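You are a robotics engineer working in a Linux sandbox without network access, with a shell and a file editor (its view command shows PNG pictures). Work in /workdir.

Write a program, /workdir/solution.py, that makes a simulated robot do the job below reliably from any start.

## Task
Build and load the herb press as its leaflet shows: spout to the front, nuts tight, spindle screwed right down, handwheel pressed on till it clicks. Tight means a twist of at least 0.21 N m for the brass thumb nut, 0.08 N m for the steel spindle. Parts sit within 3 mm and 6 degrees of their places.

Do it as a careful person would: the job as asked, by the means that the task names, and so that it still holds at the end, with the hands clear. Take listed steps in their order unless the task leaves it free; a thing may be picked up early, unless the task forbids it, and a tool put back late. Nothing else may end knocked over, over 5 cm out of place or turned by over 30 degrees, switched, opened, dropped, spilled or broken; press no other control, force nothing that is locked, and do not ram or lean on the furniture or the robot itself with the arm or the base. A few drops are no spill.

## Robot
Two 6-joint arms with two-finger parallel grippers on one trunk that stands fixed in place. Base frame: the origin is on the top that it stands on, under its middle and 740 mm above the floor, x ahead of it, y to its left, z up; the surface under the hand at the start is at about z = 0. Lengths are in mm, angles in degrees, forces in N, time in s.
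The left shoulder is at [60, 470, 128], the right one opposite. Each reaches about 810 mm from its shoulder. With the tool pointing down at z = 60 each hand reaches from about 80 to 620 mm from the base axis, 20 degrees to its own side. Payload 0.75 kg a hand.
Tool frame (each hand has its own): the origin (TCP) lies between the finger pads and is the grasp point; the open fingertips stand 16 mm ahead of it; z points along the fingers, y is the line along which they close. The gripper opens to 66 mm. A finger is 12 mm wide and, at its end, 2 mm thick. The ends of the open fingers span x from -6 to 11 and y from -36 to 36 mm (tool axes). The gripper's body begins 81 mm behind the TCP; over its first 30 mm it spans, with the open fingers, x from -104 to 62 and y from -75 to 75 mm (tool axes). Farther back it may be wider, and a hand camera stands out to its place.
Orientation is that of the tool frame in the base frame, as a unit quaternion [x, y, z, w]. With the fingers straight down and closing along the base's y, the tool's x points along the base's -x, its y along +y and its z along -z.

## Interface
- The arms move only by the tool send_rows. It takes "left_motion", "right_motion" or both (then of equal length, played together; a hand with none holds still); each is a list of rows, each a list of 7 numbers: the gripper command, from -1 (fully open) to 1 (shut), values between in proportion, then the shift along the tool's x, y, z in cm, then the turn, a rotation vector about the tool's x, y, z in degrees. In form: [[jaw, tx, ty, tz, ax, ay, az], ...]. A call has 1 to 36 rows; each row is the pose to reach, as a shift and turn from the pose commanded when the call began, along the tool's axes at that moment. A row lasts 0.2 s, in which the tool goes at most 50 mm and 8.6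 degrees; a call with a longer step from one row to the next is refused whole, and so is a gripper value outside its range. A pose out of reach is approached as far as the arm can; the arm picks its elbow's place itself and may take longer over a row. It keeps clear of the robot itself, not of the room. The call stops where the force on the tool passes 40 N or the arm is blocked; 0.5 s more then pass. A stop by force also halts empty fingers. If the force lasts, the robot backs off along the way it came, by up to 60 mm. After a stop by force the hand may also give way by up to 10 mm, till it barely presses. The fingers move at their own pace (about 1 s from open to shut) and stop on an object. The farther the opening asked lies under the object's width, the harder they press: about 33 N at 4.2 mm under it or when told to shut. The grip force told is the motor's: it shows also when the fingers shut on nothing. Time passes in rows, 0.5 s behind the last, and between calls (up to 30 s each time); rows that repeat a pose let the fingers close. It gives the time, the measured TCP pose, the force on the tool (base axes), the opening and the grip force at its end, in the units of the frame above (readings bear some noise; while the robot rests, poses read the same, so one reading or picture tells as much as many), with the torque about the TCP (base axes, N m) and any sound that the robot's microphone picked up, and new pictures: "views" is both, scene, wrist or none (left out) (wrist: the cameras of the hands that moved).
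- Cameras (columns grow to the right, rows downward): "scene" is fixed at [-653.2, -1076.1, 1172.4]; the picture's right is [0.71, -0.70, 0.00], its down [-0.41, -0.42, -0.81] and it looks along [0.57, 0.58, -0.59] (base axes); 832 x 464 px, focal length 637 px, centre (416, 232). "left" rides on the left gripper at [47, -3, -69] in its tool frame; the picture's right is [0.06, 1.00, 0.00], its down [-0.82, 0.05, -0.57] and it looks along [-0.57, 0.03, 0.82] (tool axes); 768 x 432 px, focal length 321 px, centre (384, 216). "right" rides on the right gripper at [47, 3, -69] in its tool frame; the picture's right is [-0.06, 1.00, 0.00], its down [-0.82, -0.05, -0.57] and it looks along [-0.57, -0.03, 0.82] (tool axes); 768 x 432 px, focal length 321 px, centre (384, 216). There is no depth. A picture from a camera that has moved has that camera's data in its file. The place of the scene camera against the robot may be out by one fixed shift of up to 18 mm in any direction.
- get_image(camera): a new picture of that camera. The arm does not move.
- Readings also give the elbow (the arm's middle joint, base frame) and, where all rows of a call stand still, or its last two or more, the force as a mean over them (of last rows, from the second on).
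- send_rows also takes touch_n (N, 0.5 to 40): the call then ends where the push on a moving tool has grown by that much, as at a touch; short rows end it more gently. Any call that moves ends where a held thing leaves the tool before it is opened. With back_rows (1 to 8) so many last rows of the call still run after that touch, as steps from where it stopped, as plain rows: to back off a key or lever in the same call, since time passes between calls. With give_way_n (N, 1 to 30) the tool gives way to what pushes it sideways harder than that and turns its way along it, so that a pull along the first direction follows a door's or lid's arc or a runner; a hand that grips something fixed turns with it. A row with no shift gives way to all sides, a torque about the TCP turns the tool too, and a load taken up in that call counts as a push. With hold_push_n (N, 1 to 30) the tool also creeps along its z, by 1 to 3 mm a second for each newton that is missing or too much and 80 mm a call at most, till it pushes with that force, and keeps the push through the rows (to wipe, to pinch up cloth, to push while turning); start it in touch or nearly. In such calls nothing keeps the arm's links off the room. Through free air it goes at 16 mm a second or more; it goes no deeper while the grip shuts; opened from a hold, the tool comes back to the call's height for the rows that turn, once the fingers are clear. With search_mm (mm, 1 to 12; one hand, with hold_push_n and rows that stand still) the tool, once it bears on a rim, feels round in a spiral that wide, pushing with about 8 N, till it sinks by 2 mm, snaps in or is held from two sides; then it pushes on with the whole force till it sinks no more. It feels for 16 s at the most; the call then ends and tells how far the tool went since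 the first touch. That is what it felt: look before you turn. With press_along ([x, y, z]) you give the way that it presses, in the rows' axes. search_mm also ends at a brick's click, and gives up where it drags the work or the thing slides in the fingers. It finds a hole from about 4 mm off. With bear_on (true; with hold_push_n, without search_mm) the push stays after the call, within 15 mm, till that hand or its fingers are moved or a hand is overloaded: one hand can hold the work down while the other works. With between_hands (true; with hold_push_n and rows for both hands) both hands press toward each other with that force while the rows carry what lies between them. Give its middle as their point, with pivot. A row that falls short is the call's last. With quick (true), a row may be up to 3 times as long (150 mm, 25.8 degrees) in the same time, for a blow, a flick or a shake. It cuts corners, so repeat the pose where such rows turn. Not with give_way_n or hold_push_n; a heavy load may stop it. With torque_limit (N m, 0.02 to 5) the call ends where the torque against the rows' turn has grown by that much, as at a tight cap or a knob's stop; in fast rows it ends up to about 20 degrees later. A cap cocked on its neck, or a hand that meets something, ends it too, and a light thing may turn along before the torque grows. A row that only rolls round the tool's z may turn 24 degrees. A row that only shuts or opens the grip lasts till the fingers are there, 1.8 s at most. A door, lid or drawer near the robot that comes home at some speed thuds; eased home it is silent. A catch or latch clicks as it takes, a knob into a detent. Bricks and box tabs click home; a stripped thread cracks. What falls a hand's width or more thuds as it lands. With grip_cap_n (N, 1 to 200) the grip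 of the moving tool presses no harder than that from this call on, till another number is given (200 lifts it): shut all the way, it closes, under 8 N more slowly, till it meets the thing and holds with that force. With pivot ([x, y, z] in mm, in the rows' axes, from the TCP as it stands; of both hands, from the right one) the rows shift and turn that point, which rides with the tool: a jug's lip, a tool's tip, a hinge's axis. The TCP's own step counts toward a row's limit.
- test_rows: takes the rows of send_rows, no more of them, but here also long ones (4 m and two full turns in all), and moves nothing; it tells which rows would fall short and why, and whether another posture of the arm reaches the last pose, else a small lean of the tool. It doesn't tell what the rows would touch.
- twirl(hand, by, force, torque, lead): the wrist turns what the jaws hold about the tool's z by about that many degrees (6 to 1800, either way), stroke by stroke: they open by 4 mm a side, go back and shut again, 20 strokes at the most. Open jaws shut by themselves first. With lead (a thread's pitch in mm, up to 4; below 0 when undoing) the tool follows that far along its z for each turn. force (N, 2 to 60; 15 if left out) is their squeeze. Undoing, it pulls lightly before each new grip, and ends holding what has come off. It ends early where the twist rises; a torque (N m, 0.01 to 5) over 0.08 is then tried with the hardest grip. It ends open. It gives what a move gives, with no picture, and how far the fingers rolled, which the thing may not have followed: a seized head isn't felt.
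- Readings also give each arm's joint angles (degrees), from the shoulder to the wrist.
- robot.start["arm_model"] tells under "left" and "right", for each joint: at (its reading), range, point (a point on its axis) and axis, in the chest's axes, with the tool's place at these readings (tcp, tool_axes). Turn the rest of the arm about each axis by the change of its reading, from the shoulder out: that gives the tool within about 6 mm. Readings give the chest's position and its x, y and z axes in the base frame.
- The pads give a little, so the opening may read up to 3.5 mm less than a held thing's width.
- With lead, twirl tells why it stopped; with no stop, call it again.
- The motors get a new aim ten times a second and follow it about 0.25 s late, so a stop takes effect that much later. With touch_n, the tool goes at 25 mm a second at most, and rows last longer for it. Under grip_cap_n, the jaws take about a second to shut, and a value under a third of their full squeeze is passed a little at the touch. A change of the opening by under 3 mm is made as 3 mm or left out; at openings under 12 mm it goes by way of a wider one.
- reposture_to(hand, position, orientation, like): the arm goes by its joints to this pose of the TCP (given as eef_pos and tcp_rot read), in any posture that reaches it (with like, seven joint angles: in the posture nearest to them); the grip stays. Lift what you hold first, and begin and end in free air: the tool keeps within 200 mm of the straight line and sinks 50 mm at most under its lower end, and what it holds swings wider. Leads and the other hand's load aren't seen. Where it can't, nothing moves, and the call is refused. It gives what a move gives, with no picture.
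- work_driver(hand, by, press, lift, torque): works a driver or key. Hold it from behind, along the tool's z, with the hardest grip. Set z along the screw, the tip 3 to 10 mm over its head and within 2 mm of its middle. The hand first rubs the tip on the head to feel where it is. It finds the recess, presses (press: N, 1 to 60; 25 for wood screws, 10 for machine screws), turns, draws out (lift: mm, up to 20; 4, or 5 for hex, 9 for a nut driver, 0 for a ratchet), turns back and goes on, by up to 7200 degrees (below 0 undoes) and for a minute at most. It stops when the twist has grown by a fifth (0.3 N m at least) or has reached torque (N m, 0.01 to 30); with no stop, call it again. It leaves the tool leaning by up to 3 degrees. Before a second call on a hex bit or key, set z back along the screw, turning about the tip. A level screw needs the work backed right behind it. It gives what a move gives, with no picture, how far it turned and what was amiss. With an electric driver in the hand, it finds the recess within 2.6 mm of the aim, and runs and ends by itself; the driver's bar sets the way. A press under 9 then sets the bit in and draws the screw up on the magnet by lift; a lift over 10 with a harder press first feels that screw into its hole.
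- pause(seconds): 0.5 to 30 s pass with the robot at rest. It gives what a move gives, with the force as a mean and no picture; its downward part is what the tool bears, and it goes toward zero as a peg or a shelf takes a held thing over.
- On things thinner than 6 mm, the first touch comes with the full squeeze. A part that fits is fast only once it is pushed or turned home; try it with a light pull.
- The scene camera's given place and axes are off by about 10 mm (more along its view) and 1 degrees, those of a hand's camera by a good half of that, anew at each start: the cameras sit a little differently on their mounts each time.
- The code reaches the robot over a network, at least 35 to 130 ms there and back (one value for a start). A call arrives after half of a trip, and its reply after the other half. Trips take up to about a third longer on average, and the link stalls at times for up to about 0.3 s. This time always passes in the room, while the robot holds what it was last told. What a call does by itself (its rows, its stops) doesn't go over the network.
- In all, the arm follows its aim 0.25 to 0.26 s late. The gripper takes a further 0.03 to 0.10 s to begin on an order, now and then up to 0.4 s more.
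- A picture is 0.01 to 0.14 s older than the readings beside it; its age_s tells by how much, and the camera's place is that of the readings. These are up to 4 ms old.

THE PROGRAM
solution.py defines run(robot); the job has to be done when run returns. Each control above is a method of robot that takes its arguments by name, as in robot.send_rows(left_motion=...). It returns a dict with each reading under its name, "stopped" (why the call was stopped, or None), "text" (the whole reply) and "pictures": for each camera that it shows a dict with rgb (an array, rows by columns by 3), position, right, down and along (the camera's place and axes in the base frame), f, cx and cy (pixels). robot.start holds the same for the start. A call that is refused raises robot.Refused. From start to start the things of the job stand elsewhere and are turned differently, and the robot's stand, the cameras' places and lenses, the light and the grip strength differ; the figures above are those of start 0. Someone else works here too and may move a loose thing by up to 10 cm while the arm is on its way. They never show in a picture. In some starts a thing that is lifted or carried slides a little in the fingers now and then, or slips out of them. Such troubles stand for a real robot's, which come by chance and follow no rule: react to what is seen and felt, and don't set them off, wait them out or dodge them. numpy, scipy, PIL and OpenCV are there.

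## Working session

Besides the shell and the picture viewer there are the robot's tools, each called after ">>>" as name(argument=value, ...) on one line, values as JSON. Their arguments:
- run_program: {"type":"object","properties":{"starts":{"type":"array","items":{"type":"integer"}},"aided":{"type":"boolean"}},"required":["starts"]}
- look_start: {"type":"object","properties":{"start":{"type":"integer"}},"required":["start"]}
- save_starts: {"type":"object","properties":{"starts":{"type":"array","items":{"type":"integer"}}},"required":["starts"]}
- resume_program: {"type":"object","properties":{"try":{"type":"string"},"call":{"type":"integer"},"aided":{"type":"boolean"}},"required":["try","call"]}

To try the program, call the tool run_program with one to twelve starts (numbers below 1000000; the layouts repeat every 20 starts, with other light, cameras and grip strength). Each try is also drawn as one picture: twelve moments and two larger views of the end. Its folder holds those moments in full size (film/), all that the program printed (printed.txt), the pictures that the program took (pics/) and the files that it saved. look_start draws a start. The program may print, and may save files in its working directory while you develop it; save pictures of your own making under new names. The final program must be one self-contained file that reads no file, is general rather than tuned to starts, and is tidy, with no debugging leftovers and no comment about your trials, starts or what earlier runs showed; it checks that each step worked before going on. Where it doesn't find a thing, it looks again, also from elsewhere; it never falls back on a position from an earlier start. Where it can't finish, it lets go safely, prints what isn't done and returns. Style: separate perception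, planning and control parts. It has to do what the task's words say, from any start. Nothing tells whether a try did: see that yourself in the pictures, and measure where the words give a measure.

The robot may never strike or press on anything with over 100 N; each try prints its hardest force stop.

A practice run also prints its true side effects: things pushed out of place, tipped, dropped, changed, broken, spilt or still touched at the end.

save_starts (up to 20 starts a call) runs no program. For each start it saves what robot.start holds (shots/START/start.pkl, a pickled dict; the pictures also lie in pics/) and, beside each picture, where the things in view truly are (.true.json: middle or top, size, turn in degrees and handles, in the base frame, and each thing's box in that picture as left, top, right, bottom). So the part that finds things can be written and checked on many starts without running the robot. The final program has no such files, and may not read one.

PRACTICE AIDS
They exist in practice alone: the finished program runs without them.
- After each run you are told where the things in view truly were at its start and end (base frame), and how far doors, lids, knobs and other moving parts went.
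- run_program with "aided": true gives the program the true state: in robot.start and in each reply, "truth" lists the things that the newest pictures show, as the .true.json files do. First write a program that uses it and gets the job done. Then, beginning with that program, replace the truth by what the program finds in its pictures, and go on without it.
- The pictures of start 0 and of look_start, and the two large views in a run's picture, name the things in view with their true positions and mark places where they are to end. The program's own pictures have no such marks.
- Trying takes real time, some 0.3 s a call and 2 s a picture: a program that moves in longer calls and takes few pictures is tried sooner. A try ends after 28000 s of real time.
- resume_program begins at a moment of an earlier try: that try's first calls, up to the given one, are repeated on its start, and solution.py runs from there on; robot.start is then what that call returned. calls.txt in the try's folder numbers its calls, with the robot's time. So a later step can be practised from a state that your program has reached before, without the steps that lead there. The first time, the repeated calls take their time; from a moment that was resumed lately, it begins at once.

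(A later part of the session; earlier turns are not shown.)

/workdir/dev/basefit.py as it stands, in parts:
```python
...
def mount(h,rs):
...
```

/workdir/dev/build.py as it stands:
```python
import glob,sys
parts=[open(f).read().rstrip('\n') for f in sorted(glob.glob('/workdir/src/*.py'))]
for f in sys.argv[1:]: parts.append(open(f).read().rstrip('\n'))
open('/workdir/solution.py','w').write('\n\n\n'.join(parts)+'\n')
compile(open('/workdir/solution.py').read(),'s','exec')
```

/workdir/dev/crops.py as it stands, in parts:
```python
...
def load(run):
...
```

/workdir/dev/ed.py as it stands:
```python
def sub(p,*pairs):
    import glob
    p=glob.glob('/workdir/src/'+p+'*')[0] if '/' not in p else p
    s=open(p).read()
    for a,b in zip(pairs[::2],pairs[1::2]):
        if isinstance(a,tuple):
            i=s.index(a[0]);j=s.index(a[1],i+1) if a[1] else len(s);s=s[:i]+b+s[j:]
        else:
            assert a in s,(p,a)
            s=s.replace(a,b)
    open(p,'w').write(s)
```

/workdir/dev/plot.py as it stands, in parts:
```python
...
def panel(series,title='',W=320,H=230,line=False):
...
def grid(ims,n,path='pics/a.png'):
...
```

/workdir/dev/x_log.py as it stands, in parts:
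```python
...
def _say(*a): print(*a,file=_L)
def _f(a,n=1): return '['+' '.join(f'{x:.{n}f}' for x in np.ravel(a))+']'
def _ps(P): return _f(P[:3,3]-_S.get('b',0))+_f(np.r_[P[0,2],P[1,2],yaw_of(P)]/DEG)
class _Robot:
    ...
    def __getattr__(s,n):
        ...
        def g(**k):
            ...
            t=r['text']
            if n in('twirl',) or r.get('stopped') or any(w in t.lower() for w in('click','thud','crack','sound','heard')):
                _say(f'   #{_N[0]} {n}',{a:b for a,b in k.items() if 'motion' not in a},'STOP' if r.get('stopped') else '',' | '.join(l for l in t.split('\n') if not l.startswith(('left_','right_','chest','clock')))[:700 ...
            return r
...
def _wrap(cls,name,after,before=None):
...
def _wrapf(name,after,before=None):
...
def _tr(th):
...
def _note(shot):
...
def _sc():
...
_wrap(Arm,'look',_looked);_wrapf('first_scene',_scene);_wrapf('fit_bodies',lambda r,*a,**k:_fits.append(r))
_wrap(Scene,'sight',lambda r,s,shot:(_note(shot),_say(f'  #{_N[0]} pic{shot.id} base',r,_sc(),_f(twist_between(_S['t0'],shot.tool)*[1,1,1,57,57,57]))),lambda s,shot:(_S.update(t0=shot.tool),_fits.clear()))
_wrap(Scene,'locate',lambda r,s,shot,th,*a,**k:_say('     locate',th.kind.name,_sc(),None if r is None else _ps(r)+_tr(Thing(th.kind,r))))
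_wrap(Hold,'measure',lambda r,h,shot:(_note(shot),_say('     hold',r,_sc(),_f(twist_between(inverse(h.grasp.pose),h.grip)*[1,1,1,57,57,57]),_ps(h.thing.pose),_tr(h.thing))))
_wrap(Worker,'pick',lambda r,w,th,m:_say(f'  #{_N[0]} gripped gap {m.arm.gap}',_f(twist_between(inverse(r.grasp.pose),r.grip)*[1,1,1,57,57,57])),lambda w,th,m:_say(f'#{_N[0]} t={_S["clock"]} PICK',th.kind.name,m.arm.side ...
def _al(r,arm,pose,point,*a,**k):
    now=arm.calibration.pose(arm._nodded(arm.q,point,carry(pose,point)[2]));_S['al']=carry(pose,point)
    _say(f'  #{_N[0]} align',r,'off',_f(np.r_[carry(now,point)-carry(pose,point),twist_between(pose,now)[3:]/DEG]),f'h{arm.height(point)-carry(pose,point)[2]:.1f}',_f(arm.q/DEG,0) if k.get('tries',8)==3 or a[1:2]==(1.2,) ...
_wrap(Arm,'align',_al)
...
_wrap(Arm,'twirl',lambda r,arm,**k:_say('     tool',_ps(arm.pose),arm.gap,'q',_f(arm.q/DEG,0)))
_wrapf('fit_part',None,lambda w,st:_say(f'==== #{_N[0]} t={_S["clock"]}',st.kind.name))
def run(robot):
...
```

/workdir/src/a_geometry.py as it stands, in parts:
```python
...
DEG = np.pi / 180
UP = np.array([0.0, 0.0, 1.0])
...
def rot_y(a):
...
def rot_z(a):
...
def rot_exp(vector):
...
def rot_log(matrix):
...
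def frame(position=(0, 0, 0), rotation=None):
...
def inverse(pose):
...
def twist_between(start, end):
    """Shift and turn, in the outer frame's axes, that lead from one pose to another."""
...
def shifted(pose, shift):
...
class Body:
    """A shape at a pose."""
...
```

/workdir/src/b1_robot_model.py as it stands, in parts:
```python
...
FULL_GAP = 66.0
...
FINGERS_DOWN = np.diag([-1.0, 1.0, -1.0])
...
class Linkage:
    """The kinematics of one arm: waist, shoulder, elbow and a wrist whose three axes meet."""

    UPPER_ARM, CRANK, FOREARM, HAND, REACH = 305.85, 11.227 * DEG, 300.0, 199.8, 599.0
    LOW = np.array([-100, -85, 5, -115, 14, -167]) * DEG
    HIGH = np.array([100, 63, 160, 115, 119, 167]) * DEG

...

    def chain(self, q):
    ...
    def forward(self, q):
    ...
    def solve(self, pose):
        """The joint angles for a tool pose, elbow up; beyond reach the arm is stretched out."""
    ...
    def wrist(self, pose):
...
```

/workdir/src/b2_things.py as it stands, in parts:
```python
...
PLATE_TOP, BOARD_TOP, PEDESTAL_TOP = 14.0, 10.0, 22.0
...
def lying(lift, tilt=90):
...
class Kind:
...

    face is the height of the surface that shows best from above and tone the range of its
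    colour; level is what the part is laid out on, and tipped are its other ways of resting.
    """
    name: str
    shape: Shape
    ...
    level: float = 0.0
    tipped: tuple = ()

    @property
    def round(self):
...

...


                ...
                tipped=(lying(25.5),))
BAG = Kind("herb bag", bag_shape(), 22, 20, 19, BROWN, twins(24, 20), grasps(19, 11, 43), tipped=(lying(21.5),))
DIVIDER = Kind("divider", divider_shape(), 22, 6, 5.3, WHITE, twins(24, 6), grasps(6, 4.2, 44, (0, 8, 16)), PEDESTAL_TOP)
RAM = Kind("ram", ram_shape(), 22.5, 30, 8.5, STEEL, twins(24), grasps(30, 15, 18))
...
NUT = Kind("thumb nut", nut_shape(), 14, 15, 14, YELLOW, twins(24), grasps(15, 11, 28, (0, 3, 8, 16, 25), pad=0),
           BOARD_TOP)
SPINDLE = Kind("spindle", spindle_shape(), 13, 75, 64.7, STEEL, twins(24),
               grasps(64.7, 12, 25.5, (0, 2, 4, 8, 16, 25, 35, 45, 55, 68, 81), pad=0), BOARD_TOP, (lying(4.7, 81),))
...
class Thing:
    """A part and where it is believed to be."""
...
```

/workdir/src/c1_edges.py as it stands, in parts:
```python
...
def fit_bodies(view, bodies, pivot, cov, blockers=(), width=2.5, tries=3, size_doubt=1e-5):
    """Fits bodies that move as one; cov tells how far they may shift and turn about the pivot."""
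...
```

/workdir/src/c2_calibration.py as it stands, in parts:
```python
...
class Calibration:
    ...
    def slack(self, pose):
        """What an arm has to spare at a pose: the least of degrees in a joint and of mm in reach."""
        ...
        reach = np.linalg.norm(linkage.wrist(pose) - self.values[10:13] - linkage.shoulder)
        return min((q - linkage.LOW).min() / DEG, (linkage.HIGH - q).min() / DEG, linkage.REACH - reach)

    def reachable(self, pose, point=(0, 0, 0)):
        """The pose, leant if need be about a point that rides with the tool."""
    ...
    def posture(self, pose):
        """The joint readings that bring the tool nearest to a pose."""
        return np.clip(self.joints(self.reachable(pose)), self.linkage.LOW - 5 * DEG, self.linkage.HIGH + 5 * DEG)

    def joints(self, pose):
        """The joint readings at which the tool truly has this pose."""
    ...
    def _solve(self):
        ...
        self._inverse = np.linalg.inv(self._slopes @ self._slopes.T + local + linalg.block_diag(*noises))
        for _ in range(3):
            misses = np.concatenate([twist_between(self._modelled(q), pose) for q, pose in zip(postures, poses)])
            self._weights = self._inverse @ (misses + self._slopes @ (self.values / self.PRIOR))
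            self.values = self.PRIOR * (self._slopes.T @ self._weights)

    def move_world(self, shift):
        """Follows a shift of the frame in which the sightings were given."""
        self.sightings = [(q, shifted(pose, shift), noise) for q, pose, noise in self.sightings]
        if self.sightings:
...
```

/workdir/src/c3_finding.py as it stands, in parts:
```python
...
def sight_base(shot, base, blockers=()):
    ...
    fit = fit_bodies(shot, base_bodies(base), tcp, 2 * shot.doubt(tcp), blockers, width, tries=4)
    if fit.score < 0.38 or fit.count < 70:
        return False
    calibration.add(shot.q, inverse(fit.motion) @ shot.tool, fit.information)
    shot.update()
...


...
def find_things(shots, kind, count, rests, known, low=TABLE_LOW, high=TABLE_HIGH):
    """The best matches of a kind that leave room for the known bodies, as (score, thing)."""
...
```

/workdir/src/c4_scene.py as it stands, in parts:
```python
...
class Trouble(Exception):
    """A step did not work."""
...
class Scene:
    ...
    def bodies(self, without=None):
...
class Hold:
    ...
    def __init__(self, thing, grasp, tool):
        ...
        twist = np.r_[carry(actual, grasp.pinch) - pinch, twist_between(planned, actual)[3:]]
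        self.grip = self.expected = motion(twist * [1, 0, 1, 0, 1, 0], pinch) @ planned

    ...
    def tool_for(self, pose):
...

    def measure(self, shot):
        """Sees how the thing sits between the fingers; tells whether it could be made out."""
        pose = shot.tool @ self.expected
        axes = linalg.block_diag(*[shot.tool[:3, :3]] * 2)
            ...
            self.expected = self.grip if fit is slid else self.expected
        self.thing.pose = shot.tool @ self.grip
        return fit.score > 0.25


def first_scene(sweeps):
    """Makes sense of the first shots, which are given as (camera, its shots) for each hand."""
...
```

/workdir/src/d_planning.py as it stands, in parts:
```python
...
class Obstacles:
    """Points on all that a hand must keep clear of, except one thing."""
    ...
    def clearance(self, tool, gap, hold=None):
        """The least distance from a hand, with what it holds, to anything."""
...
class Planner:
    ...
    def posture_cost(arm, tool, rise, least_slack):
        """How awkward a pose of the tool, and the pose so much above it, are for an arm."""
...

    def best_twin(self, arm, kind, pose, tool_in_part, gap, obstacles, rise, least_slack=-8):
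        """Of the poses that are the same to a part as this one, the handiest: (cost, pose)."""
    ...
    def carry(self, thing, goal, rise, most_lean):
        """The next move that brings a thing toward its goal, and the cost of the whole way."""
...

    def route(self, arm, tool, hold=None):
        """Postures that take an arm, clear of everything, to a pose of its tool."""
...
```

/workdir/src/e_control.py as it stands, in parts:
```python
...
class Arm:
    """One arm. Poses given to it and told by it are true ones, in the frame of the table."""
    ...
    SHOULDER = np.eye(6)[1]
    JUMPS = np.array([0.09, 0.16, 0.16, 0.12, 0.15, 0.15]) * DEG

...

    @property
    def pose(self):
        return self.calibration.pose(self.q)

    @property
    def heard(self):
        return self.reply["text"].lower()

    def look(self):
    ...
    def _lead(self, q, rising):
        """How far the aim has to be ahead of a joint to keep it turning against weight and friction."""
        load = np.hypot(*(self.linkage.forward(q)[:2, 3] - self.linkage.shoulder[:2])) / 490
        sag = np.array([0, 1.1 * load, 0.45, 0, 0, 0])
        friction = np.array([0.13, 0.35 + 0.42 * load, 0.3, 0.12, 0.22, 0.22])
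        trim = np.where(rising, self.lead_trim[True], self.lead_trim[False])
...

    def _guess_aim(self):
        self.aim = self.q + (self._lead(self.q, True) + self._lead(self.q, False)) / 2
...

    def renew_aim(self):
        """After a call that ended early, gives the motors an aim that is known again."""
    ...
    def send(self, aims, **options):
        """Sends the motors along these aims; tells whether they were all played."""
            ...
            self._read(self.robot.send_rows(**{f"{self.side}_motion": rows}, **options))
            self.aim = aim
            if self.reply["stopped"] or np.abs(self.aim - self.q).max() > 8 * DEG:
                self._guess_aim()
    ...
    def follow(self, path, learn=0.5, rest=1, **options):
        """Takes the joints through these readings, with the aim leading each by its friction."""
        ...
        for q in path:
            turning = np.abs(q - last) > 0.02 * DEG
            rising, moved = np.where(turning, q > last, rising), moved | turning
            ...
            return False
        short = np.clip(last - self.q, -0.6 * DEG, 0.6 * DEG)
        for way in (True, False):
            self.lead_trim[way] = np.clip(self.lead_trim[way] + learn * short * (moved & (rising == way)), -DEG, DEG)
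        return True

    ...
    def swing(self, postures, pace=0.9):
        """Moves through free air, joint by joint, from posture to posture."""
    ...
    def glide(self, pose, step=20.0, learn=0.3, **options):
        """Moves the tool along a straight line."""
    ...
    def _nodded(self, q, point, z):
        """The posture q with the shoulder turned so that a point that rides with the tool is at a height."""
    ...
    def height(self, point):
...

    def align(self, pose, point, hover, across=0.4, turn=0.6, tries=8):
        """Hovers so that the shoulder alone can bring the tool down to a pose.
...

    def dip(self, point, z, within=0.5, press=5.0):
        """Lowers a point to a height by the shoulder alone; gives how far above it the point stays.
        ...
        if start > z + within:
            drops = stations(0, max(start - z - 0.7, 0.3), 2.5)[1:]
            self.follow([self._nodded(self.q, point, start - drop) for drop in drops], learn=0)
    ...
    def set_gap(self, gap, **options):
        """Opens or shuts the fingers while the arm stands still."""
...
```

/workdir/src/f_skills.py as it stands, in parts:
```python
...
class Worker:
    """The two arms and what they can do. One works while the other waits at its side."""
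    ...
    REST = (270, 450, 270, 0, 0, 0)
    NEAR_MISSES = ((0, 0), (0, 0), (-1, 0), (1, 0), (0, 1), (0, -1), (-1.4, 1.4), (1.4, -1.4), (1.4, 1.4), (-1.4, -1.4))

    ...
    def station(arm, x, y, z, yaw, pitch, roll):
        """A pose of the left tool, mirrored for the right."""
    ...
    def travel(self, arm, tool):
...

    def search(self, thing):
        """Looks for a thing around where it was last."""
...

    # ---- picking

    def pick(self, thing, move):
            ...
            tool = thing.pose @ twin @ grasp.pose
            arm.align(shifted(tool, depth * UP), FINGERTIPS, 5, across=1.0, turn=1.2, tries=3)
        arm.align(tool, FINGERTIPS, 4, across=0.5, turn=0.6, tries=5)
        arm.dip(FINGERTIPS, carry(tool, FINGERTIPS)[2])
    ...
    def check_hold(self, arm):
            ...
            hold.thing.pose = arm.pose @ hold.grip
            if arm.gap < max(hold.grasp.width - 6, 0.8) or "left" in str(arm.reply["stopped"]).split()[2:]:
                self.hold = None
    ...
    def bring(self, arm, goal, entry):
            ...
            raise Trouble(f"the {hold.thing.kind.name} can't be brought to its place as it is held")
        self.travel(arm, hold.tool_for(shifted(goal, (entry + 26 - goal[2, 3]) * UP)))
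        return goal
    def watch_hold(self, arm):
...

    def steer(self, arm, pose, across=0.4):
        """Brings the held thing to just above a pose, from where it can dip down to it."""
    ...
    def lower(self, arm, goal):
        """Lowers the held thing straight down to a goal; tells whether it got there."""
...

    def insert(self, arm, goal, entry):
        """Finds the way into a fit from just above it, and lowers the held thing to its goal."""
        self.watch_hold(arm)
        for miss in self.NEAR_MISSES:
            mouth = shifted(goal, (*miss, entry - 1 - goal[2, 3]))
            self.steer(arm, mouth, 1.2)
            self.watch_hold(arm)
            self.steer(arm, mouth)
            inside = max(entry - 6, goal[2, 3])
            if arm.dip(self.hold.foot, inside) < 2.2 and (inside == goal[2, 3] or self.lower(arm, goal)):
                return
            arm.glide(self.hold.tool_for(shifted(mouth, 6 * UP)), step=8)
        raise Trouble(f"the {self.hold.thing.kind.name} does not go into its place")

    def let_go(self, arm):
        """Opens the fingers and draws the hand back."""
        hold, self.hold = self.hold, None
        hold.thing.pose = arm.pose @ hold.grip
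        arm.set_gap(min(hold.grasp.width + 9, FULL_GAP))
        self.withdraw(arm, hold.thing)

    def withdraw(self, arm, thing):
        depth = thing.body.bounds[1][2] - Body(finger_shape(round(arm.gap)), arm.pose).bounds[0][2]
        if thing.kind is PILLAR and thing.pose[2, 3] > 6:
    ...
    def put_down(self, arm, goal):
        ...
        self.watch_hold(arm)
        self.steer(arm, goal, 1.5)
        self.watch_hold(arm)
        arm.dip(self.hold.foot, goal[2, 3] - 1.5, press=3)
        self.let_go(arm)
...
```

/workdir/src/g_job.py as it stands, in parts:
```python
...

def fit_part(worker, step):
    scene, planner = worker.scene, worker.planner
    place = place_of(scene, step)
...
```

>>> run_program(starts=[1])

```text
start 1: the program ran to its end; ended at 43 s after 428 calls; force stops 0; side effects: none; picture: runs/014_start1/film.png
truly, at the start (base frame, mm): drip pan middle [245.0, -232.0, 10.0], turned -160.0 degrees; brass sieve middle [306.0, 306.0, 27.0], turned -81.0 degrees; perforated cylinder middle [106.0, 23.0, 30.0], turned -101.0 degrees; herb bag middle [397.0, -267.0, 10.0], turned 109.0 degrees; white divider middle [318.0, 227.0, 25.0], turned -81.0 degrees; herb bag middle [368.0, -176.0, 10.0], turned -155.0 degrees; steel ram middle [468.0, -10.0, 15.0], turned 61.0 degrees; black pillar middle [441.0, 326.0, 59.0], turned -81.0 degrees; black pillar middle [450.0, 270.0, 59.0], turned -81.0 degrees; blue crossbeam middle [182.0, -58.0, 9.0], turned -10.0 degrees; brass thumb nut middle [370.0, 331.0, 18.0], turned 69.0 degrees; brass thumb nut middle [384.0, 274.0, 18.0], turned -81.0 degrees; steel spindle middle [400.0, 222.0, 47.0], turned -81.0 degrees; red handwheel middle [183.0, 135.0, 9.0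], turned -26.0 degrees; green sprayer middle [280.0, -455.0, 46.0], turned -59.0 degrees; wooden parts board middle [374.0, 270.0, 20.0], turned -81.0 degrees
truly, at the end (base frame, mm): drip pan middle [245.0, -232.0, 10.0], turned -160.0 degrees; brass sieve middle [306.0, 306.0, 27.0], turned -81.0 degrees; perforated cylinder middle [106.0, 23.0, 30.0], turned -101.0 degrees; herb bag middle [397.0, -267.0, 10.0], turned 109.0 degrees; white divider middle [318.0, 227.0, 25.0], turned -81.0 degrees; herb bag middle [368.0, -176.0, 10.0], turned -155.0 degrees; steel ram middle [468.0, -10.0, 15.0], turned 61.0 degrees; black pillar middle [441.0, 326.0, 59.0], turned -81.0 degrees; black pillar middle [450.0, 270.0, 59.0], turned -81.0 degrees; blue crossbeam middle [182.0, -58.0, 9.0], turned -10.0 degrees; brass thumb nut middle [370.0, 331.0, 18.0], turned 69.0 degrees; brass thumb nut middle [384.0, 274.0, 18.0], turned -81.0 degrees; steel spindle middle [400.0, 222.0, 47.0], turned -81.0 degrees; red handwheel middle [183.0, 135.0, 9.0], turned -26.0 degrees; white roller ball middle [245.0, 480.0, 19.0], turned 90.0 degrees; orange cap middle [245.0, 400.0, 20.0], turned -90.0 degrees
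```

```bash
cd /workdir && cat runs/014_start1/t.txt | cut -c1-700 | grep -v "^left_\|^chest"
```

```text
clock: 11.4
right_eef_pos: [172.7, -8.1, 139.2]
right_tcp_rot: [-0.651, 0.759, -0.013, 0.001]
right_force: [-1.2, -4.2, -0.4]
right_moment: [0.02, 0.02, -0.01]
right_finger_gap: 65.9
right_grip_force: 0.1
right_joint angles: [76.8, 24.8, 0.0, 72.2, -1.3, 83.7, -4.3]
right_elbow: [100.8, -295.1, 374.9]
right hand out of reach, approached as far as the arm can: row 18 (row 18: the arm would meet the robot's body; short by 40.0 mm and 5.0 degrees)
right joints allow a turn about the tool's z of: [180.0, -170.0]
{'stopped': None, 'text': "right hand would fall short: row 1 (row 1: the arm would meet the robot's body; short by 82.0 mm and 8.0 degrees; no clear posture reaches the last pose from here; it does with the tool turned by [5.0, 30.0, 0.0] degrees about the base axes)", 'right hand would fall short': "row 1 (row 1: the arm would meet the robot's body; short by 82.0 mm and 8.0 degrees; no clear posture reaches the last pose from here; it does with the tool turned by [5.0, 30.0, 0.0] degrees about the base axes)", 'pictures': {}}
10 0 ooooo.. oooooo. ooooooo ooooooo 
10 45 ooooo.. oooooo. ooooooo ooooooo 
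10 90 ooooo.. oooooo. ooooooo ooooooo 
10 135 ooooo.. oooooo. ooooooo ooooooo 
10 180 ooooo.. oooooo. ooooooo ooooooo 
60 0 ooooo.. oooooo. ooooooo ooooooo 
60 45 ooooo.. oooooo. ooooooo ooooooo 
60 90 ooooo.. oooooo. ooooooo ooooooo 
60 135 ooooo.. oooooo. ooooooo ooooooo 
60 180 ooooo.. oooooo. ooooooo ooooooo 
130 0 ooooo.. oooooo. ooooooo ooooooo 
130 45 ooooo.. oooooo. ooooooo ooooooo 
130 90 ooooo.. oooooo. ooooooo ooooooo 
130 135 ooooo.. oooooo. ooooooo ooooooo 
130 180 ooooo.. oooooo. ooooooo ooooooo 
```

```bash
cd /workdir && cat > dev/x_t.py <<'E'
import pickle
def run(robot):
    a=Arm(robot,'right');b=Arm(robot,'left');rng=np.random.default_rng(1);D=[]
    b.swing([b.calibration.posture(Worker.station(b,*Worker.REST))])
    a.swing([a.calibration.posture(frame((290,-120,150),rot_z(60*DEG)@FINGERS_DOWN))]);a.renew_aim()
    while len(D)<1100:
        P=frame(rng.uniform((20,-260,10),(260,200,280)),rot_exp(np.r_[rng.normal(size=2)*.35,0])@rot_z(rng.uniform(-60,200)*DEG)@FINGERS_DOWN)
        if a.calibration.slack(P)<2 or np.hypot(*a.linkage.wrist(P)[:2])>260 and np.hypot(*P[:2,3])>170: continue
        s=inverse(a.linkage.forward(a.aim))@P
        D.append((P,robot.test_rows(right_motion=[[-1,*(s[:3,3]/10).tolist(),*(rot_log(s[:3,:3])/DEG).tolist()]])['text']))
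    pickle.dump(D,open('d.pkl','wb'))
E
python3 dev/build.py dev/x_t.py
```

```text
(no output)
```

>>> run_program(starts=[1], aided=true)

```text
start 1: the program ran to its end; ended at 84 s after 1104 calls; force stops 0; side effects: none; picture: runs/015_start1/film.png
truly, at the start (base frame, mm): drip pan middle [245.0, -232.0, 10.0], turned -160.0 degrees; brass sieve middle [306.0, 306.0, 27.0], turned -81.0 degrees; perforated cylinder middle [106.0, 23.0, 30.0], turned -101.0 degrees; herb bag middle [397.0, -267.0, 10.0], turned 109.0 degrees; white divider middle [318.0, 227.0, 25.0], turned -81.0 degrees; herb bag middle [368.0, -176.0, 10.0], turned -155.0 degrees; steel ram middle [468.0, -10.0, 15.0], turned 61.0 degrees; black pillar middle [441.0, 326.0, 59.0], turned -81.0 degrees; black pillar middle [450.0, 270.0, 59.0], turned -81.0 degrees; blue crossbeam middle [182.0, -58.0, 9.0], turned -10.0 degrees; brass thumb nut middle [370.0, 331.0, 18.0], turned 69.0 degrees; brass thumb nut middle [384.0, 274.0, 18.0], turned -81.0 degrees; steel spindle middle [400.0, 222.0, 47.0], turned -81.0 degrees; red handwheel middle [183.0, 135.0, 9.0], turned -26.0 degrees; green sprayer middle [280.0, -455.0, 46.0], turned -59.0 degrees; wooden parts board middle [374.0, 270.0, 20.0], turned -81.0 degrees
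truly, at the end (base frame, mm): drip pan middle [245.0, -232.0, 10.0], turned -160.0 degrees; brass sieve middle [306.0, 306.0, 27.0], turned -81.0 degrees; perforated cylinder middle [106.0, 23.0, 30.0], turned -101.0 degrees; herb bag middle [397.0, -267.0, 10.0], turned 109.0 degrees; white divider middle [318.0, 227.0, 25.0], turned -81.0 degrees; herb bag middle [368.0, -176.0, 10.0], turned -155.0 degrees; steel ram middle [468.0, -10.0, 15.0], turned 61.0 degrees; black pillar middle [441.0, 326.0, 59.0], turned -81.0 degrees; black pillar middle [450.0, 270.0, 59.0], turned -81.0 degrees; blue crossbeam middle [182.0, -58.0, 9.0], turned -10.0 degrees; brass thumb nut middle [370.0, 331.0, 18.0], turned 69.0 degrees; brass thumb nut middle [384.0, 274.0, 18.0], turned -81.0 degrees; steel spindle middle [400.0, 222.0, 47.0], turned -81.0 degrees; red handwheel middle [183.0, 135.0, 9.0], turned -26.0 degrees; white roller ball middle [245.0, 480.0, 19.0], turned 90.0 degrees; orange cap middle [245.0, 400.0, 20.0], turned -90.0 degrees
```

```bash
cd /workdir && cat > /tmp/a.py <<'E'
import sys;sys.path.insert(0,'/workdir/dev')
from core import *
import re
D=pickle.load(open('runs/015_start1/d.pkl','rb'));L=Linkage((60,-470,128))
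print(Counter(re.sub(r'[-\d.]+','#',t)[:200] for _,t in D).most_common(7))
W=np.array([L.wrist(P) for P,_ in D]);T=np.array([P[:3,3] for P,_ in D]);bad=np.array(['body' in t for _,t in D]);ok=np.array(['short' not in t for _,t in D])
r=lambda X:np.hypot(X[:,0],X[:,1]);far=r(W)>200;tf=r(T)>170
grid([panel([(W[ok,0],W[ok,1]),(W[bad&tf,0],W[bad&tf,1])],'wrist xy',W=380,H=420),panel([(r(W)[ok],W[ok,2]),(r(W)[bad&tf],W[bad&tf,2])],'wrist r,z',W=380,H=420),
 panel([(r(W)[ok],r(T)[ok]),(r(W)[bad],r(T)[bad])],'rW,rT',W=380,H=420),panel([(T[ok&far,0],T[ok&far,1]),(T[bad&far,0],T[bad&far,1])],'tcp xy',W=380,H=420)],4)
E
python3 /tmp/a.py
```

```text
[("right hand would fall short: row # (row #: the arm would meet the robot's body; short by # mm and # degrees; no clear posture reaches the last pose from here; it does with the tool turned by [#, #, #]", 511), ('every row is in reach', 378), ("right hand would fall short: row # (row #: the arm would meet the robot's body; short by # mm and # degrees; no clear posture reaches the last pose from here)", 211)]
```

View /workdir/pics/a.png

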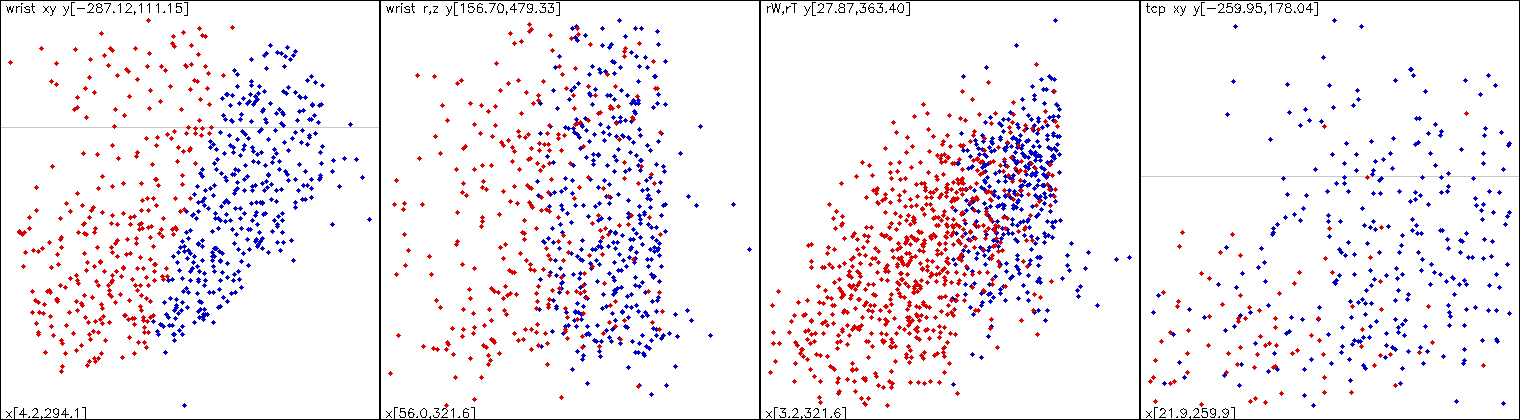

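```bash
cd /workdir && cat >> /tmp/a.py <<'E'
Q=np.array([L.solve(P) for P,_ in D])/DEG
print('max ok',np.sort(Q[ok,0])[-5:],'min bad',np.sort(Q[bad,0])[:12])
for lo in range(-40,60,15):
    k=(Q[:,1]>lo)&(Q[:,1]<lo+15)
    if (k&ok).any() and (k&bad).any():print(lo,Q[k&ok,0].max().round(1),np.sort(Q[k&bad,0])[:3])
i=np.argsort(np.where(bad,Q[:,0],999))[:6];print(T[i],W[i])
E
python3 /tmp/a.py | tail -22
```

```text
[("right hand would fall short: row # (row #: the arm would meet the robot's body; short by # mm and # degrees; no clear posture reaches the last pose from here; it does with the tool turned by [#, #, #]", 511), ('every row is in reach', 378), ("right hand would fall short: row # (row #: the arm would meet the robot's body; short by # mm and # degrees; no clear posture reaches the last pose from here)", 211)]
max ok [77.01 77.07 77.24 77.34 77.41] min bad [76.98 77.13 77.18 77.22 77.24 77.3  77.32 77.32 77.33 77.38 77.41 77.43]
-25 77.4 [77.8  78.08 78.14]
-10 77.1 [76.98 77.32 77.41]
5 77.3 [77.18 77.3  77.32]
20 77.0 [77.13 77.22 77.24]
35 76.8 [77.47 77.81 78.81]
50 74.5 [77.85 77.89 78.08]
[[ 116.24  -52.9   259.56]
 [ 143.04    3.7   173.71]
 [  90.44    4.75  200.1 ]
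 [ 205.73  -16.56  175.13]
 [ 180.96   57.39   54.99]
 [  24.06 -132.16  201.74]] [[ 137.66 -134.12  440.85]
 [ 168.41    4.43  371.89]
 [ 161.3   -25.    384.53]
 [ 166.62    0.05  370.36]
 [ 165.02   -6.26  243.71]
 [ 152.02  -61.79  338.09]]
```

```bash
cd /workdir && cat > /tmp/e.py <<'E'
import sys;sys.path.insert(0,'/workdir/dev')
from ed import sub
sub('b1','''    LOW = np.array([-100, -85, 5, -115, 14, -167]) * DEG
    HIGH = np.array([100, 63, 160, 115, 119, 167]) * DEG''','''    LOW = np.array([-76, -90, 0, -120, 9, -172]) * DEG
    HIGH = np.array([76, 68, 165, 120, 124, 172]) * DEG''')
sub('c2','''        return min((q - linkage.LOW).min() / DEG, (linkage.HIGH - q).min() / DEG, linkage.REACH - reach)''',
'''        joints = np.minimum(q - linkage.LOW, linkage.HIGH - q) / DEG * [3, 1, 1, 1, 1, 1] - 5
        return min(joints.min(), linkage.REACH - reach)''','self.linkage.LOW - 5 * DEG, self.linkage.HIGH + 5 * DEG','self.linkage.LOW, self.linkage.HIGH')
sub('d_','least_slack=-8','least_slack=-5')
sub('e_',('    def align(','    def dip('),'''    def _near(self, pose, point, across, turn):
        """Whether the shoulder alone would bring the tool to a pose, within so many mm and degrees."""
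        goal = carry(pose, point)
        there = self.calibration.pose(self._nodded(self.q, point, goal[2]))
        return (np.linalg.norm(carry(there, point) - goal) < across
                and np.linalg.norm(twist_between(there, pose)[3:]) < turn * DEG)

    def align(self, pose, point, hover, across=0.5, turn=0.6, tries=7):
        """Hovers so that the shoulder alone can bring the tool down to a pose.

        A fading shake leaves the other joints in the middle of their friction, where they stay put on the
        way down. across bounds the error, in mm, of a point that rides with the tool, turn the tool's in degrees.
        """
        pose = self.calibration.reachable(pose, point)
        waiting = self._nodded(self.calibration.joints(pose), point, carry(pose, point)[2] + hover)
        if np.linalg.norm(twist_between(self.pose, self.calibration.pose(waiting))[:3]) > 4:
            self.glide(self.calibration.pose(waiting), step=8)
        for _ in range(tries):
            if (self.steady or across > 1) and self._near(pose, point, across, turn):
                return True
            if not -0.35 * DEG < self.q[1] - waiting[1] < 0.15 * DEG:
                self.follow([np.where(self.SHOULDER, waiting, self.q)], rest=0)
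            middle = self._middle(np.where(self.SHOULDER, self.q, waiting))
            self.steady = self.send([middle + swing * self.SHAKE for swing in (-1.5, 1.2, -0.9, 0.65, -0.4, 0.2, 0)])
            for way in (True, False):
                self._trim(way, 0.55 * (waiting - self.q) * (1 - self.SHOULDER))
        return self._near(pose, point, across, turn)

''','''    JUMPS = np.array([0.09, 0.16, 0.16, 0.12, 0.15, 0.15]) * DEG''','''    SHAKE = np.array([0.2, 0, 0.42, 0.3, 0.5, 0.35]) * DEG''',
('    def _guess_aim','    def renew_aim'),'''    def _middle(self, q):
        """The aim at which the joints rest at q with no load on their friction."""
        return q + (self._lead(q, True) + self._lead(q, False)) / 2

    def _trim(self, rising, short):
        self.lead_trim[rising] = np.clip(self.lead_trim[rising] + np.clip(short, -0.4 * DEG, 0.4 * DEG), -DEG, DEG)

    def _guess_aim(self):
        self.aim, self.aim_known, self.steady = self._middle(self.q), False, False

''','''        short = np.clip(last - self.q, -0.6 * DEG, 0.6 * DEG)
        for way in (True, False):
            self.lead_trim[way] = np.clip(self.lead_trim[way] + learn * short * (moved & (rising == way)), -DEG, DEG)
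''','''        for way in (True, False):
            self._trim(way, learn * (last - self.q) * (moved & (rising == way)))
''','''            self.aim = aim
            if self.reply["stopped"] or np.abs(self.aim - self.q).max() > 8 * DEG:''','''            self.aim, self.steady = aim, False
            if self.reply["stopped"] or "short by" in self.heard or np.abs(self.aim - self.q).max() > 8 * DEG:''',
'max(start - z - 0.7, 0.3)','max(start - z - 1.5, 0.3)','turning = np.abs(q - last) > 0.02 * DEG','turning = np.abs(q - last) > 0.015 * DEG',
'friction = np.array([0.13, 0.35 + 0.42 * load, 0.3, 0.12, 0.22, 0.22])','friction = np.array([0.11, 0.4 + 0.45 * load, 0.35, 0.14, 0.2, 0.15])','1.1 * load','1.15 * load')
sub('b2','''    tipped: tuple = ()
''','''    tipped: tuple = ()
    tilt_shows: bool = True
''','''tipped are its other ways of resting.
''','''tipped are its other ways of resting.
    The outline of some flat parts doesn't tell how they tilt.
''','tipped=(lying(21.5),))','tipped=(lying(21.5),),\n           tilt_shows=False)','(0, 8, 16)), PEDESTAL_TOP)','(0, 8, 16)), PEDESTAL_TOP,\n               tilt_shows=False)')
sub('c4',('    def measure(','def first_scene'),'''    def _fits(self, shot):
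        """The fits of the thing to a shot, if it sits as expected and if it has slid."""
        pose = shot.tool @ self.expected
        axes = linalg.block_diag(*[shot.tool[:3, :3]] * 2) * np.repeat([1, 1 if self.thing.kind.tilt_shows else 0.05], 3)
        return [fit_bodies(shot, [Body(self.thing.kind.shape, pose)], carry(pose, self.grasp.pinch),
                           axes @ cov @ axes.T, width=width, size_doubt=0.006)
                for cov, width in ((self.FIRM, 2.5), (self.SLID, 9))]

    def measure(self, shot):
        """Sees how the thing sits between the fingers; tells whether it could be made out."""
        firm, slid = self._fits(shot)
        fit = slid if slid.score > firm.score + 0.08 else firm
        if fit.score > 0.25:
            self.grip = self.expected = inverse(shot.tool) @ fit.motion @ shot.tool @ self.expected
        self.thing.pose = shot.tool @ self.grip
        return fit.score > 0.25

    def seems_to_have_slid(self, shot):
        firm, slid = self._fits(shot)
        return slid.score > 1.35 * firm.score


''','self.grip = self.expected = motion','self.grip = motion','self.grip = self.expected = inverse(shot.tool) @ fit.motion @ shot.tool @ self.expected','self.grip = inverse(shot.tool) @ fit.motion @ shot.tool @ self.grip','shot.tool @ self.expected','shot.tool @ self.grip')
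sub('c3','''    if fit.score < 0.38 or fit.count < 70:
        return False
    calibration''','''    if fit.score < (0.42 if fit.count >= 70 else 0.55) or fit.count < 35:
        return False
    calibration''')
sub('f_','(entry + 26 - goal[2, 3])','(entry + self.INSPECTION_RISE - goal[2, 3])','    NEAR_MISSES','    INSPECTION_RISE = 55.0\n    NEAR_MISSES',
('    def insert(','    def let_go'),'''    def insert(self, arm, goal, entry):
        """Finds the way into a fit from above it, and lowers the held thing to its goal."""
        for attempt, miss in enumerate(self.NEAR_MISSES):
            mouth = shifted(goal, (*miss, entry - 1 - goal[2, 3]))
            if attempt % 2 == 0:
                self.inspect(arm, mouth)
            self.steer(arm, mouth, 2.0)
            if self.hold.seems_to_have_slid(self.look(arm)):
                self.inspect(arm, mouth)
            self.steer(arm, mouth)
            inside = max(entry - 6, goal[2, 3])
            if arm.dip(self.hold.foot, inside) < 2.2 and (inside == goal[2, 3] or self.lower(arm, goal)):
                return
            arm.glide(self.hold.tool_for(shifted(mouth, 8 * UP)), step=8)
        raise Trouble(f"the {self.hold.thing.kind.name} does not go into its place")

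    def inspect(self, arm, mouth):
        """Looks at the held thing from so high up that what it goes into isn't behind it in the picture."""
        if arm.height(self.hold.foot) < mouth[2, 3] + self.INSPECTION_RISE - 15:
            arm.glide(self.hold.tool_for(shifted(mouth, self.INSPECTION_RISE * UP)))
        self.watch_hold(arm)

''','across=0.4)','across=0.5)','across=1.0, turn=1.2, tries=3)','across=1.8, turn=1.5, tries=3)','''        self.steer(arm, goal, 1.5)
        self.watch_hold(arm)
''','''        self.steer(arm, goal, 2.0)
''','across=0.5, turn=0.6, tries=5)','across=0.6 if kind in (NUT, SPINDLE) else 1.2, turn=0.7, tries=5)','''"left" in str(arm.reply["stopped"]).split()[2:]''','''"left the tool" in arm.heard''')
sub('dev/x_log.py','a[1:2]==(1.2,)','a[1:2]==(2.0,)',"_wrap(Worker,'pick'","_wrap(Hold,'seems_to_have_slid',lambda r,h,shot:(_note(shot),_say('     slid?',r,_sc(),_tr(Thing(h.thing.kind,shot.tool@h.grip)))))\n_wrap(Worker,'pick'",
"_say(f'  #{_N[0]} pic{shot.id} base',r,_sc(),_f(twist_between(_S['t0'],shot.tool)*[1,1,1,57,57,57]))","_say(f'  #{_N[0]} pic{shot.id}',_sc(),_f(twist_between(_S['t0'],shot.tool)[:3]) if r else '',end='')",
"if not l.startswith(('left_','right_','chest','clock'))","if not l.startswith(('left_','right_','chest','clock')) and 'joints allow' not in l","or r.get('stopped') or","or r.get('stopped') or 'short by' in t or")
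E
python3 /tmp/e.py; python3 dev/build.py dev/x_log.py; OMP_NUM_THREADS=1 timeout 500 python3 dev/plan.py 2 15 1 6 10 13 14 16 17
```

```text
2 50.0 pan r0(0.4); siev l0(1.7); cyli l8(0.3); bag r16(1.3); divi l0(0.7); bag r16(1.3); ram r16(0.6); pill l0(0.0); pill l25(1.0); cros l8(0.4); nut l-3(0.3); nut l3(3.6)@215,-5 r3(0.1); spin l0(0.0) tw l0; hand l0(0.0) 4
15 -50.0 pan r0(0.2); siev l8(2.9); cyli r0(0.2); bag r0(0.8); divi l16(1.1); bag r0(0.8); ram r0(0.1); pill l16(0.4); pill l45(3.4); cros r-25(1.5); nut l0(0.4); nut l8(3.6)@215,-5 r3(0.1); spin l25(1.0) tw r0; hand l25(1.1) 4
1 0.0 pan r0(0.1); siev l0(1.7); cyli l-25(1.7); bag r0(0.9); divi l0(0.7); bag r0(0.9); ram r16(0.6); pill l0(0.0); pill l35(2.0); cros r16(1.0); nut l-3(0.3); nut l8(3.9)@200,-35 r3(0.2); spin l16(0.4) tw l4; hand l16(0.4) 3
6 50.0 pan r0(0.2); siev l0(1.7); cyli r-16(0.8); bag r16(1.3); divi l0(0.7); bag r16(1.3); ram l8(0.2); pill l0(0.0); pill l25(1.0); cros l-25(1.7); nut l0(0.4); nut l8(3.6)@215,-5 r3(0.1); spin l0(0.0) tw l0; hand l0(0.0) 4
10 50.0 pan r0(0.3); siev l0(1.7); cyli r-16(0.8); bag r16(1.3); divi l0(0.7); bag r16(1.3); ram r16(0.6); pill l0(0.0); pill l25(1.0); cros l8(0.3); nut l-3(0.3); nut l-8(3.5)@215,-5 r3(0.1); spin l-81(7.3)@174,119 l45(2.7) tw l0; hand l0(0.0) 6
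13 150.0 pan r30(4.7); siev l0(1.7); cyli l0(0.2); bag l8(1.0); divi l0(0.7); bag l25(2.5); ram r-35(4.0); pill l0(0.0); pill l0(0.0); cros l0(0.0); nut l-3(0.4); nut l3(0.3); spin l55(6.6) tw l0; hand l0(0.0) 3
14 50.0 pan r10(1.4); siev l0(1.7); cyli r-16(0.8); bag r16(1.3); divi l0(0.7); bag l16(1.3); ram r16(0.6); pill l0(0.0); pill l25(1.0); cros l-16(0.6); nut l-3(0.3); nut l3(3.6)@215,-5 r3(0.1); spin l0(0.0) tw l0; hand l0(0.0) 4
16 50.0 pan r0(0.2); siev l0(1.7); cyli l8(0.5); bag l0(0.9); divi l0(0.7); bag r35(3.1); ram r16(0.6); pill l0(0.0); pill l25(1.0); cros l-8(0.4); nut l-3(0.3); nut l8(3.5)@215,-5 r3(0.1); spin l0(0.0) tw l0; hand l0(0.0) 4
17 150.0 pan l-10(1.3); siev l0(1.7); cyli l0(0.2); bag l8(1.0); divi l0(0.7); bag r8(4.2)@275,-5 l0(0.8); ram l-8(0.3); pill l0(0.0); pill l0(0.0); cros l16(0.7); nut l-3(0.3); nut l0(0.4); spin l0(0.0) tw l0; hand l0(0.0) 4
```

```bash
cd /workdir && cat > /tmp/e.py <<'E'
import sys;sys.path.insert(0,'/workdir/dev')
from ed import sub
sub('d_','''    def route(self''','''    def viewpoint(self, arm, point, distance, slant, heading=None):
        """A handy pose from which a hand's camera sees a point from this far, this much off the vertical."""
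        obstacles, options = Obstacles(self.scene), []
        ahead = np.arctan2(*(point - arm.linkage.shoulder)[1::-1])
        for turn, pitch in itertools.product(range(-120, 121, 30) if heading is None else [heading], range(-30, 41, 10)):
            facing = rot_z(ahead + turn * DEG)
            eye = point + distance * facing @ [-np.sin(slant), 0, np.cos(slant)]
            axes = facing @ rot_y(-pitch * DEG) @ FINGERS_DOWN
            tool = arm.calibration.reachable(frame(eye - axes @ arm.camera.mount[:3, 3], axes))
            aside = carry(inverse(tool @ arm.camera.mount), point)
            aside = np.linalg.norm(aside[:2]) / max(aside[2], 1)
            cost = self.posture_cost(arm, tool, 0, -5) + 6 * aside ** 2 + 0.3 * np.linalg.norm(
                twist_between(arm.pose, tool)[3:])
            if cost < np.inf and aside < 0.45 and obstacles.clearance(tool, arm.gap) > 12:
                options.append((cost, tool))
        return min(options, key=lambda option: option[0])[1] if options else None

    def route(self''')
sub('f_',('    def search(','    # ---- picking'),'''    def nearest_arms(self, point):
        return sorted(self.arms, key=lambda arm: np.linalg.norm(point - arm.linkage.shoulder) - 90 * (arm is self.busy))

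    def view(self, arm, point, distance, slant, heading=None):
        """A shot of a point; None if the hand can't get to such a view of it."""
        tool = self.planner.viewpoint(arm, point, distance, slant * DEG, heading)
        if tool is None:
            return None
        self.travel(arm, tool)
        return self.look(arm)

    def search(self, thing):
        """Looks for a thing around where it was last, from more and more places, and then all over the table."""
        scene, kind, spot = self.scene, thing.kind, thing.middle * [1, 1, 0]
        thing.pose = frame(spot + 1000 * UP)
        known, shots, found = scene.bodies(thing), [], []
        for arm, (distance, slant, heading) in itertools.product(self.nearest_arms(spot), self.SEARCH_VIEWS):
            arm.set_gap(FULL_GAP)
            shots += filter(None, [self.view(arm, spot, distance, slant, heading)])
            if len(shots) > 1:
                found = find_things(shots, kind, 1, kind.rests, known, spot[:2] - 170, spot[:2] + 170)
                if found and found[0][0] > 0.45:
                    break
        else:
            for arm, station in itertools.product(self.arms, self.SURVEY[:7]):
                self.travel(arm, self.station(arm, *station))
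                shots.append(self.look(arm))
            found = find_things(shots, kind, 1, kind.rests, known)
        if not found:
            raise Trouble(f"the {kind.name} was not found")
        thing.pose = found[0][1].pose

''','    INSPECTION_RISE =','    SEARCH_VIEWS = ((260, 30, 0), (260, 30, 45), (260, 30, -45), (330, 40, 0))\n    INSPECTION_RISE =')
sub('b2','''    @property
    def span(''','''    @property
    def rests(self):
        """The poses, but for place and heading, in which the part may be found."""
        levels = {0.0, BOARD_TOP, self.level}
        return [frame(z * UP) for z in levels] + [shifted(rest, z * UP) for rest in self.tipped for z in (0, BOARD_TOP)]

    @property
    def span(''')
sub('g_','''            fit_part(worker, step)
''','''            for _ in range(3):
                try:
                    fit_part(worker, step)
                    break
                except Lost as lost:
                    print(lost)
                    worker.search(lost.thing)
''')
sub('dev/x_log.py',"_wrapf('fit_part'","_wrapf('find_things',lambda r,sh,k,*a:'scene' in _S and _say('  find',len(sh),[(round(s,2),_ps(t.pose),_tr(t)) for s,t in r]))\n_wrapf('fit_part'")
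E
python3 /tmp/e.py; python3 dev/build.py dev/x_log.py
```

```text
(no output)
```

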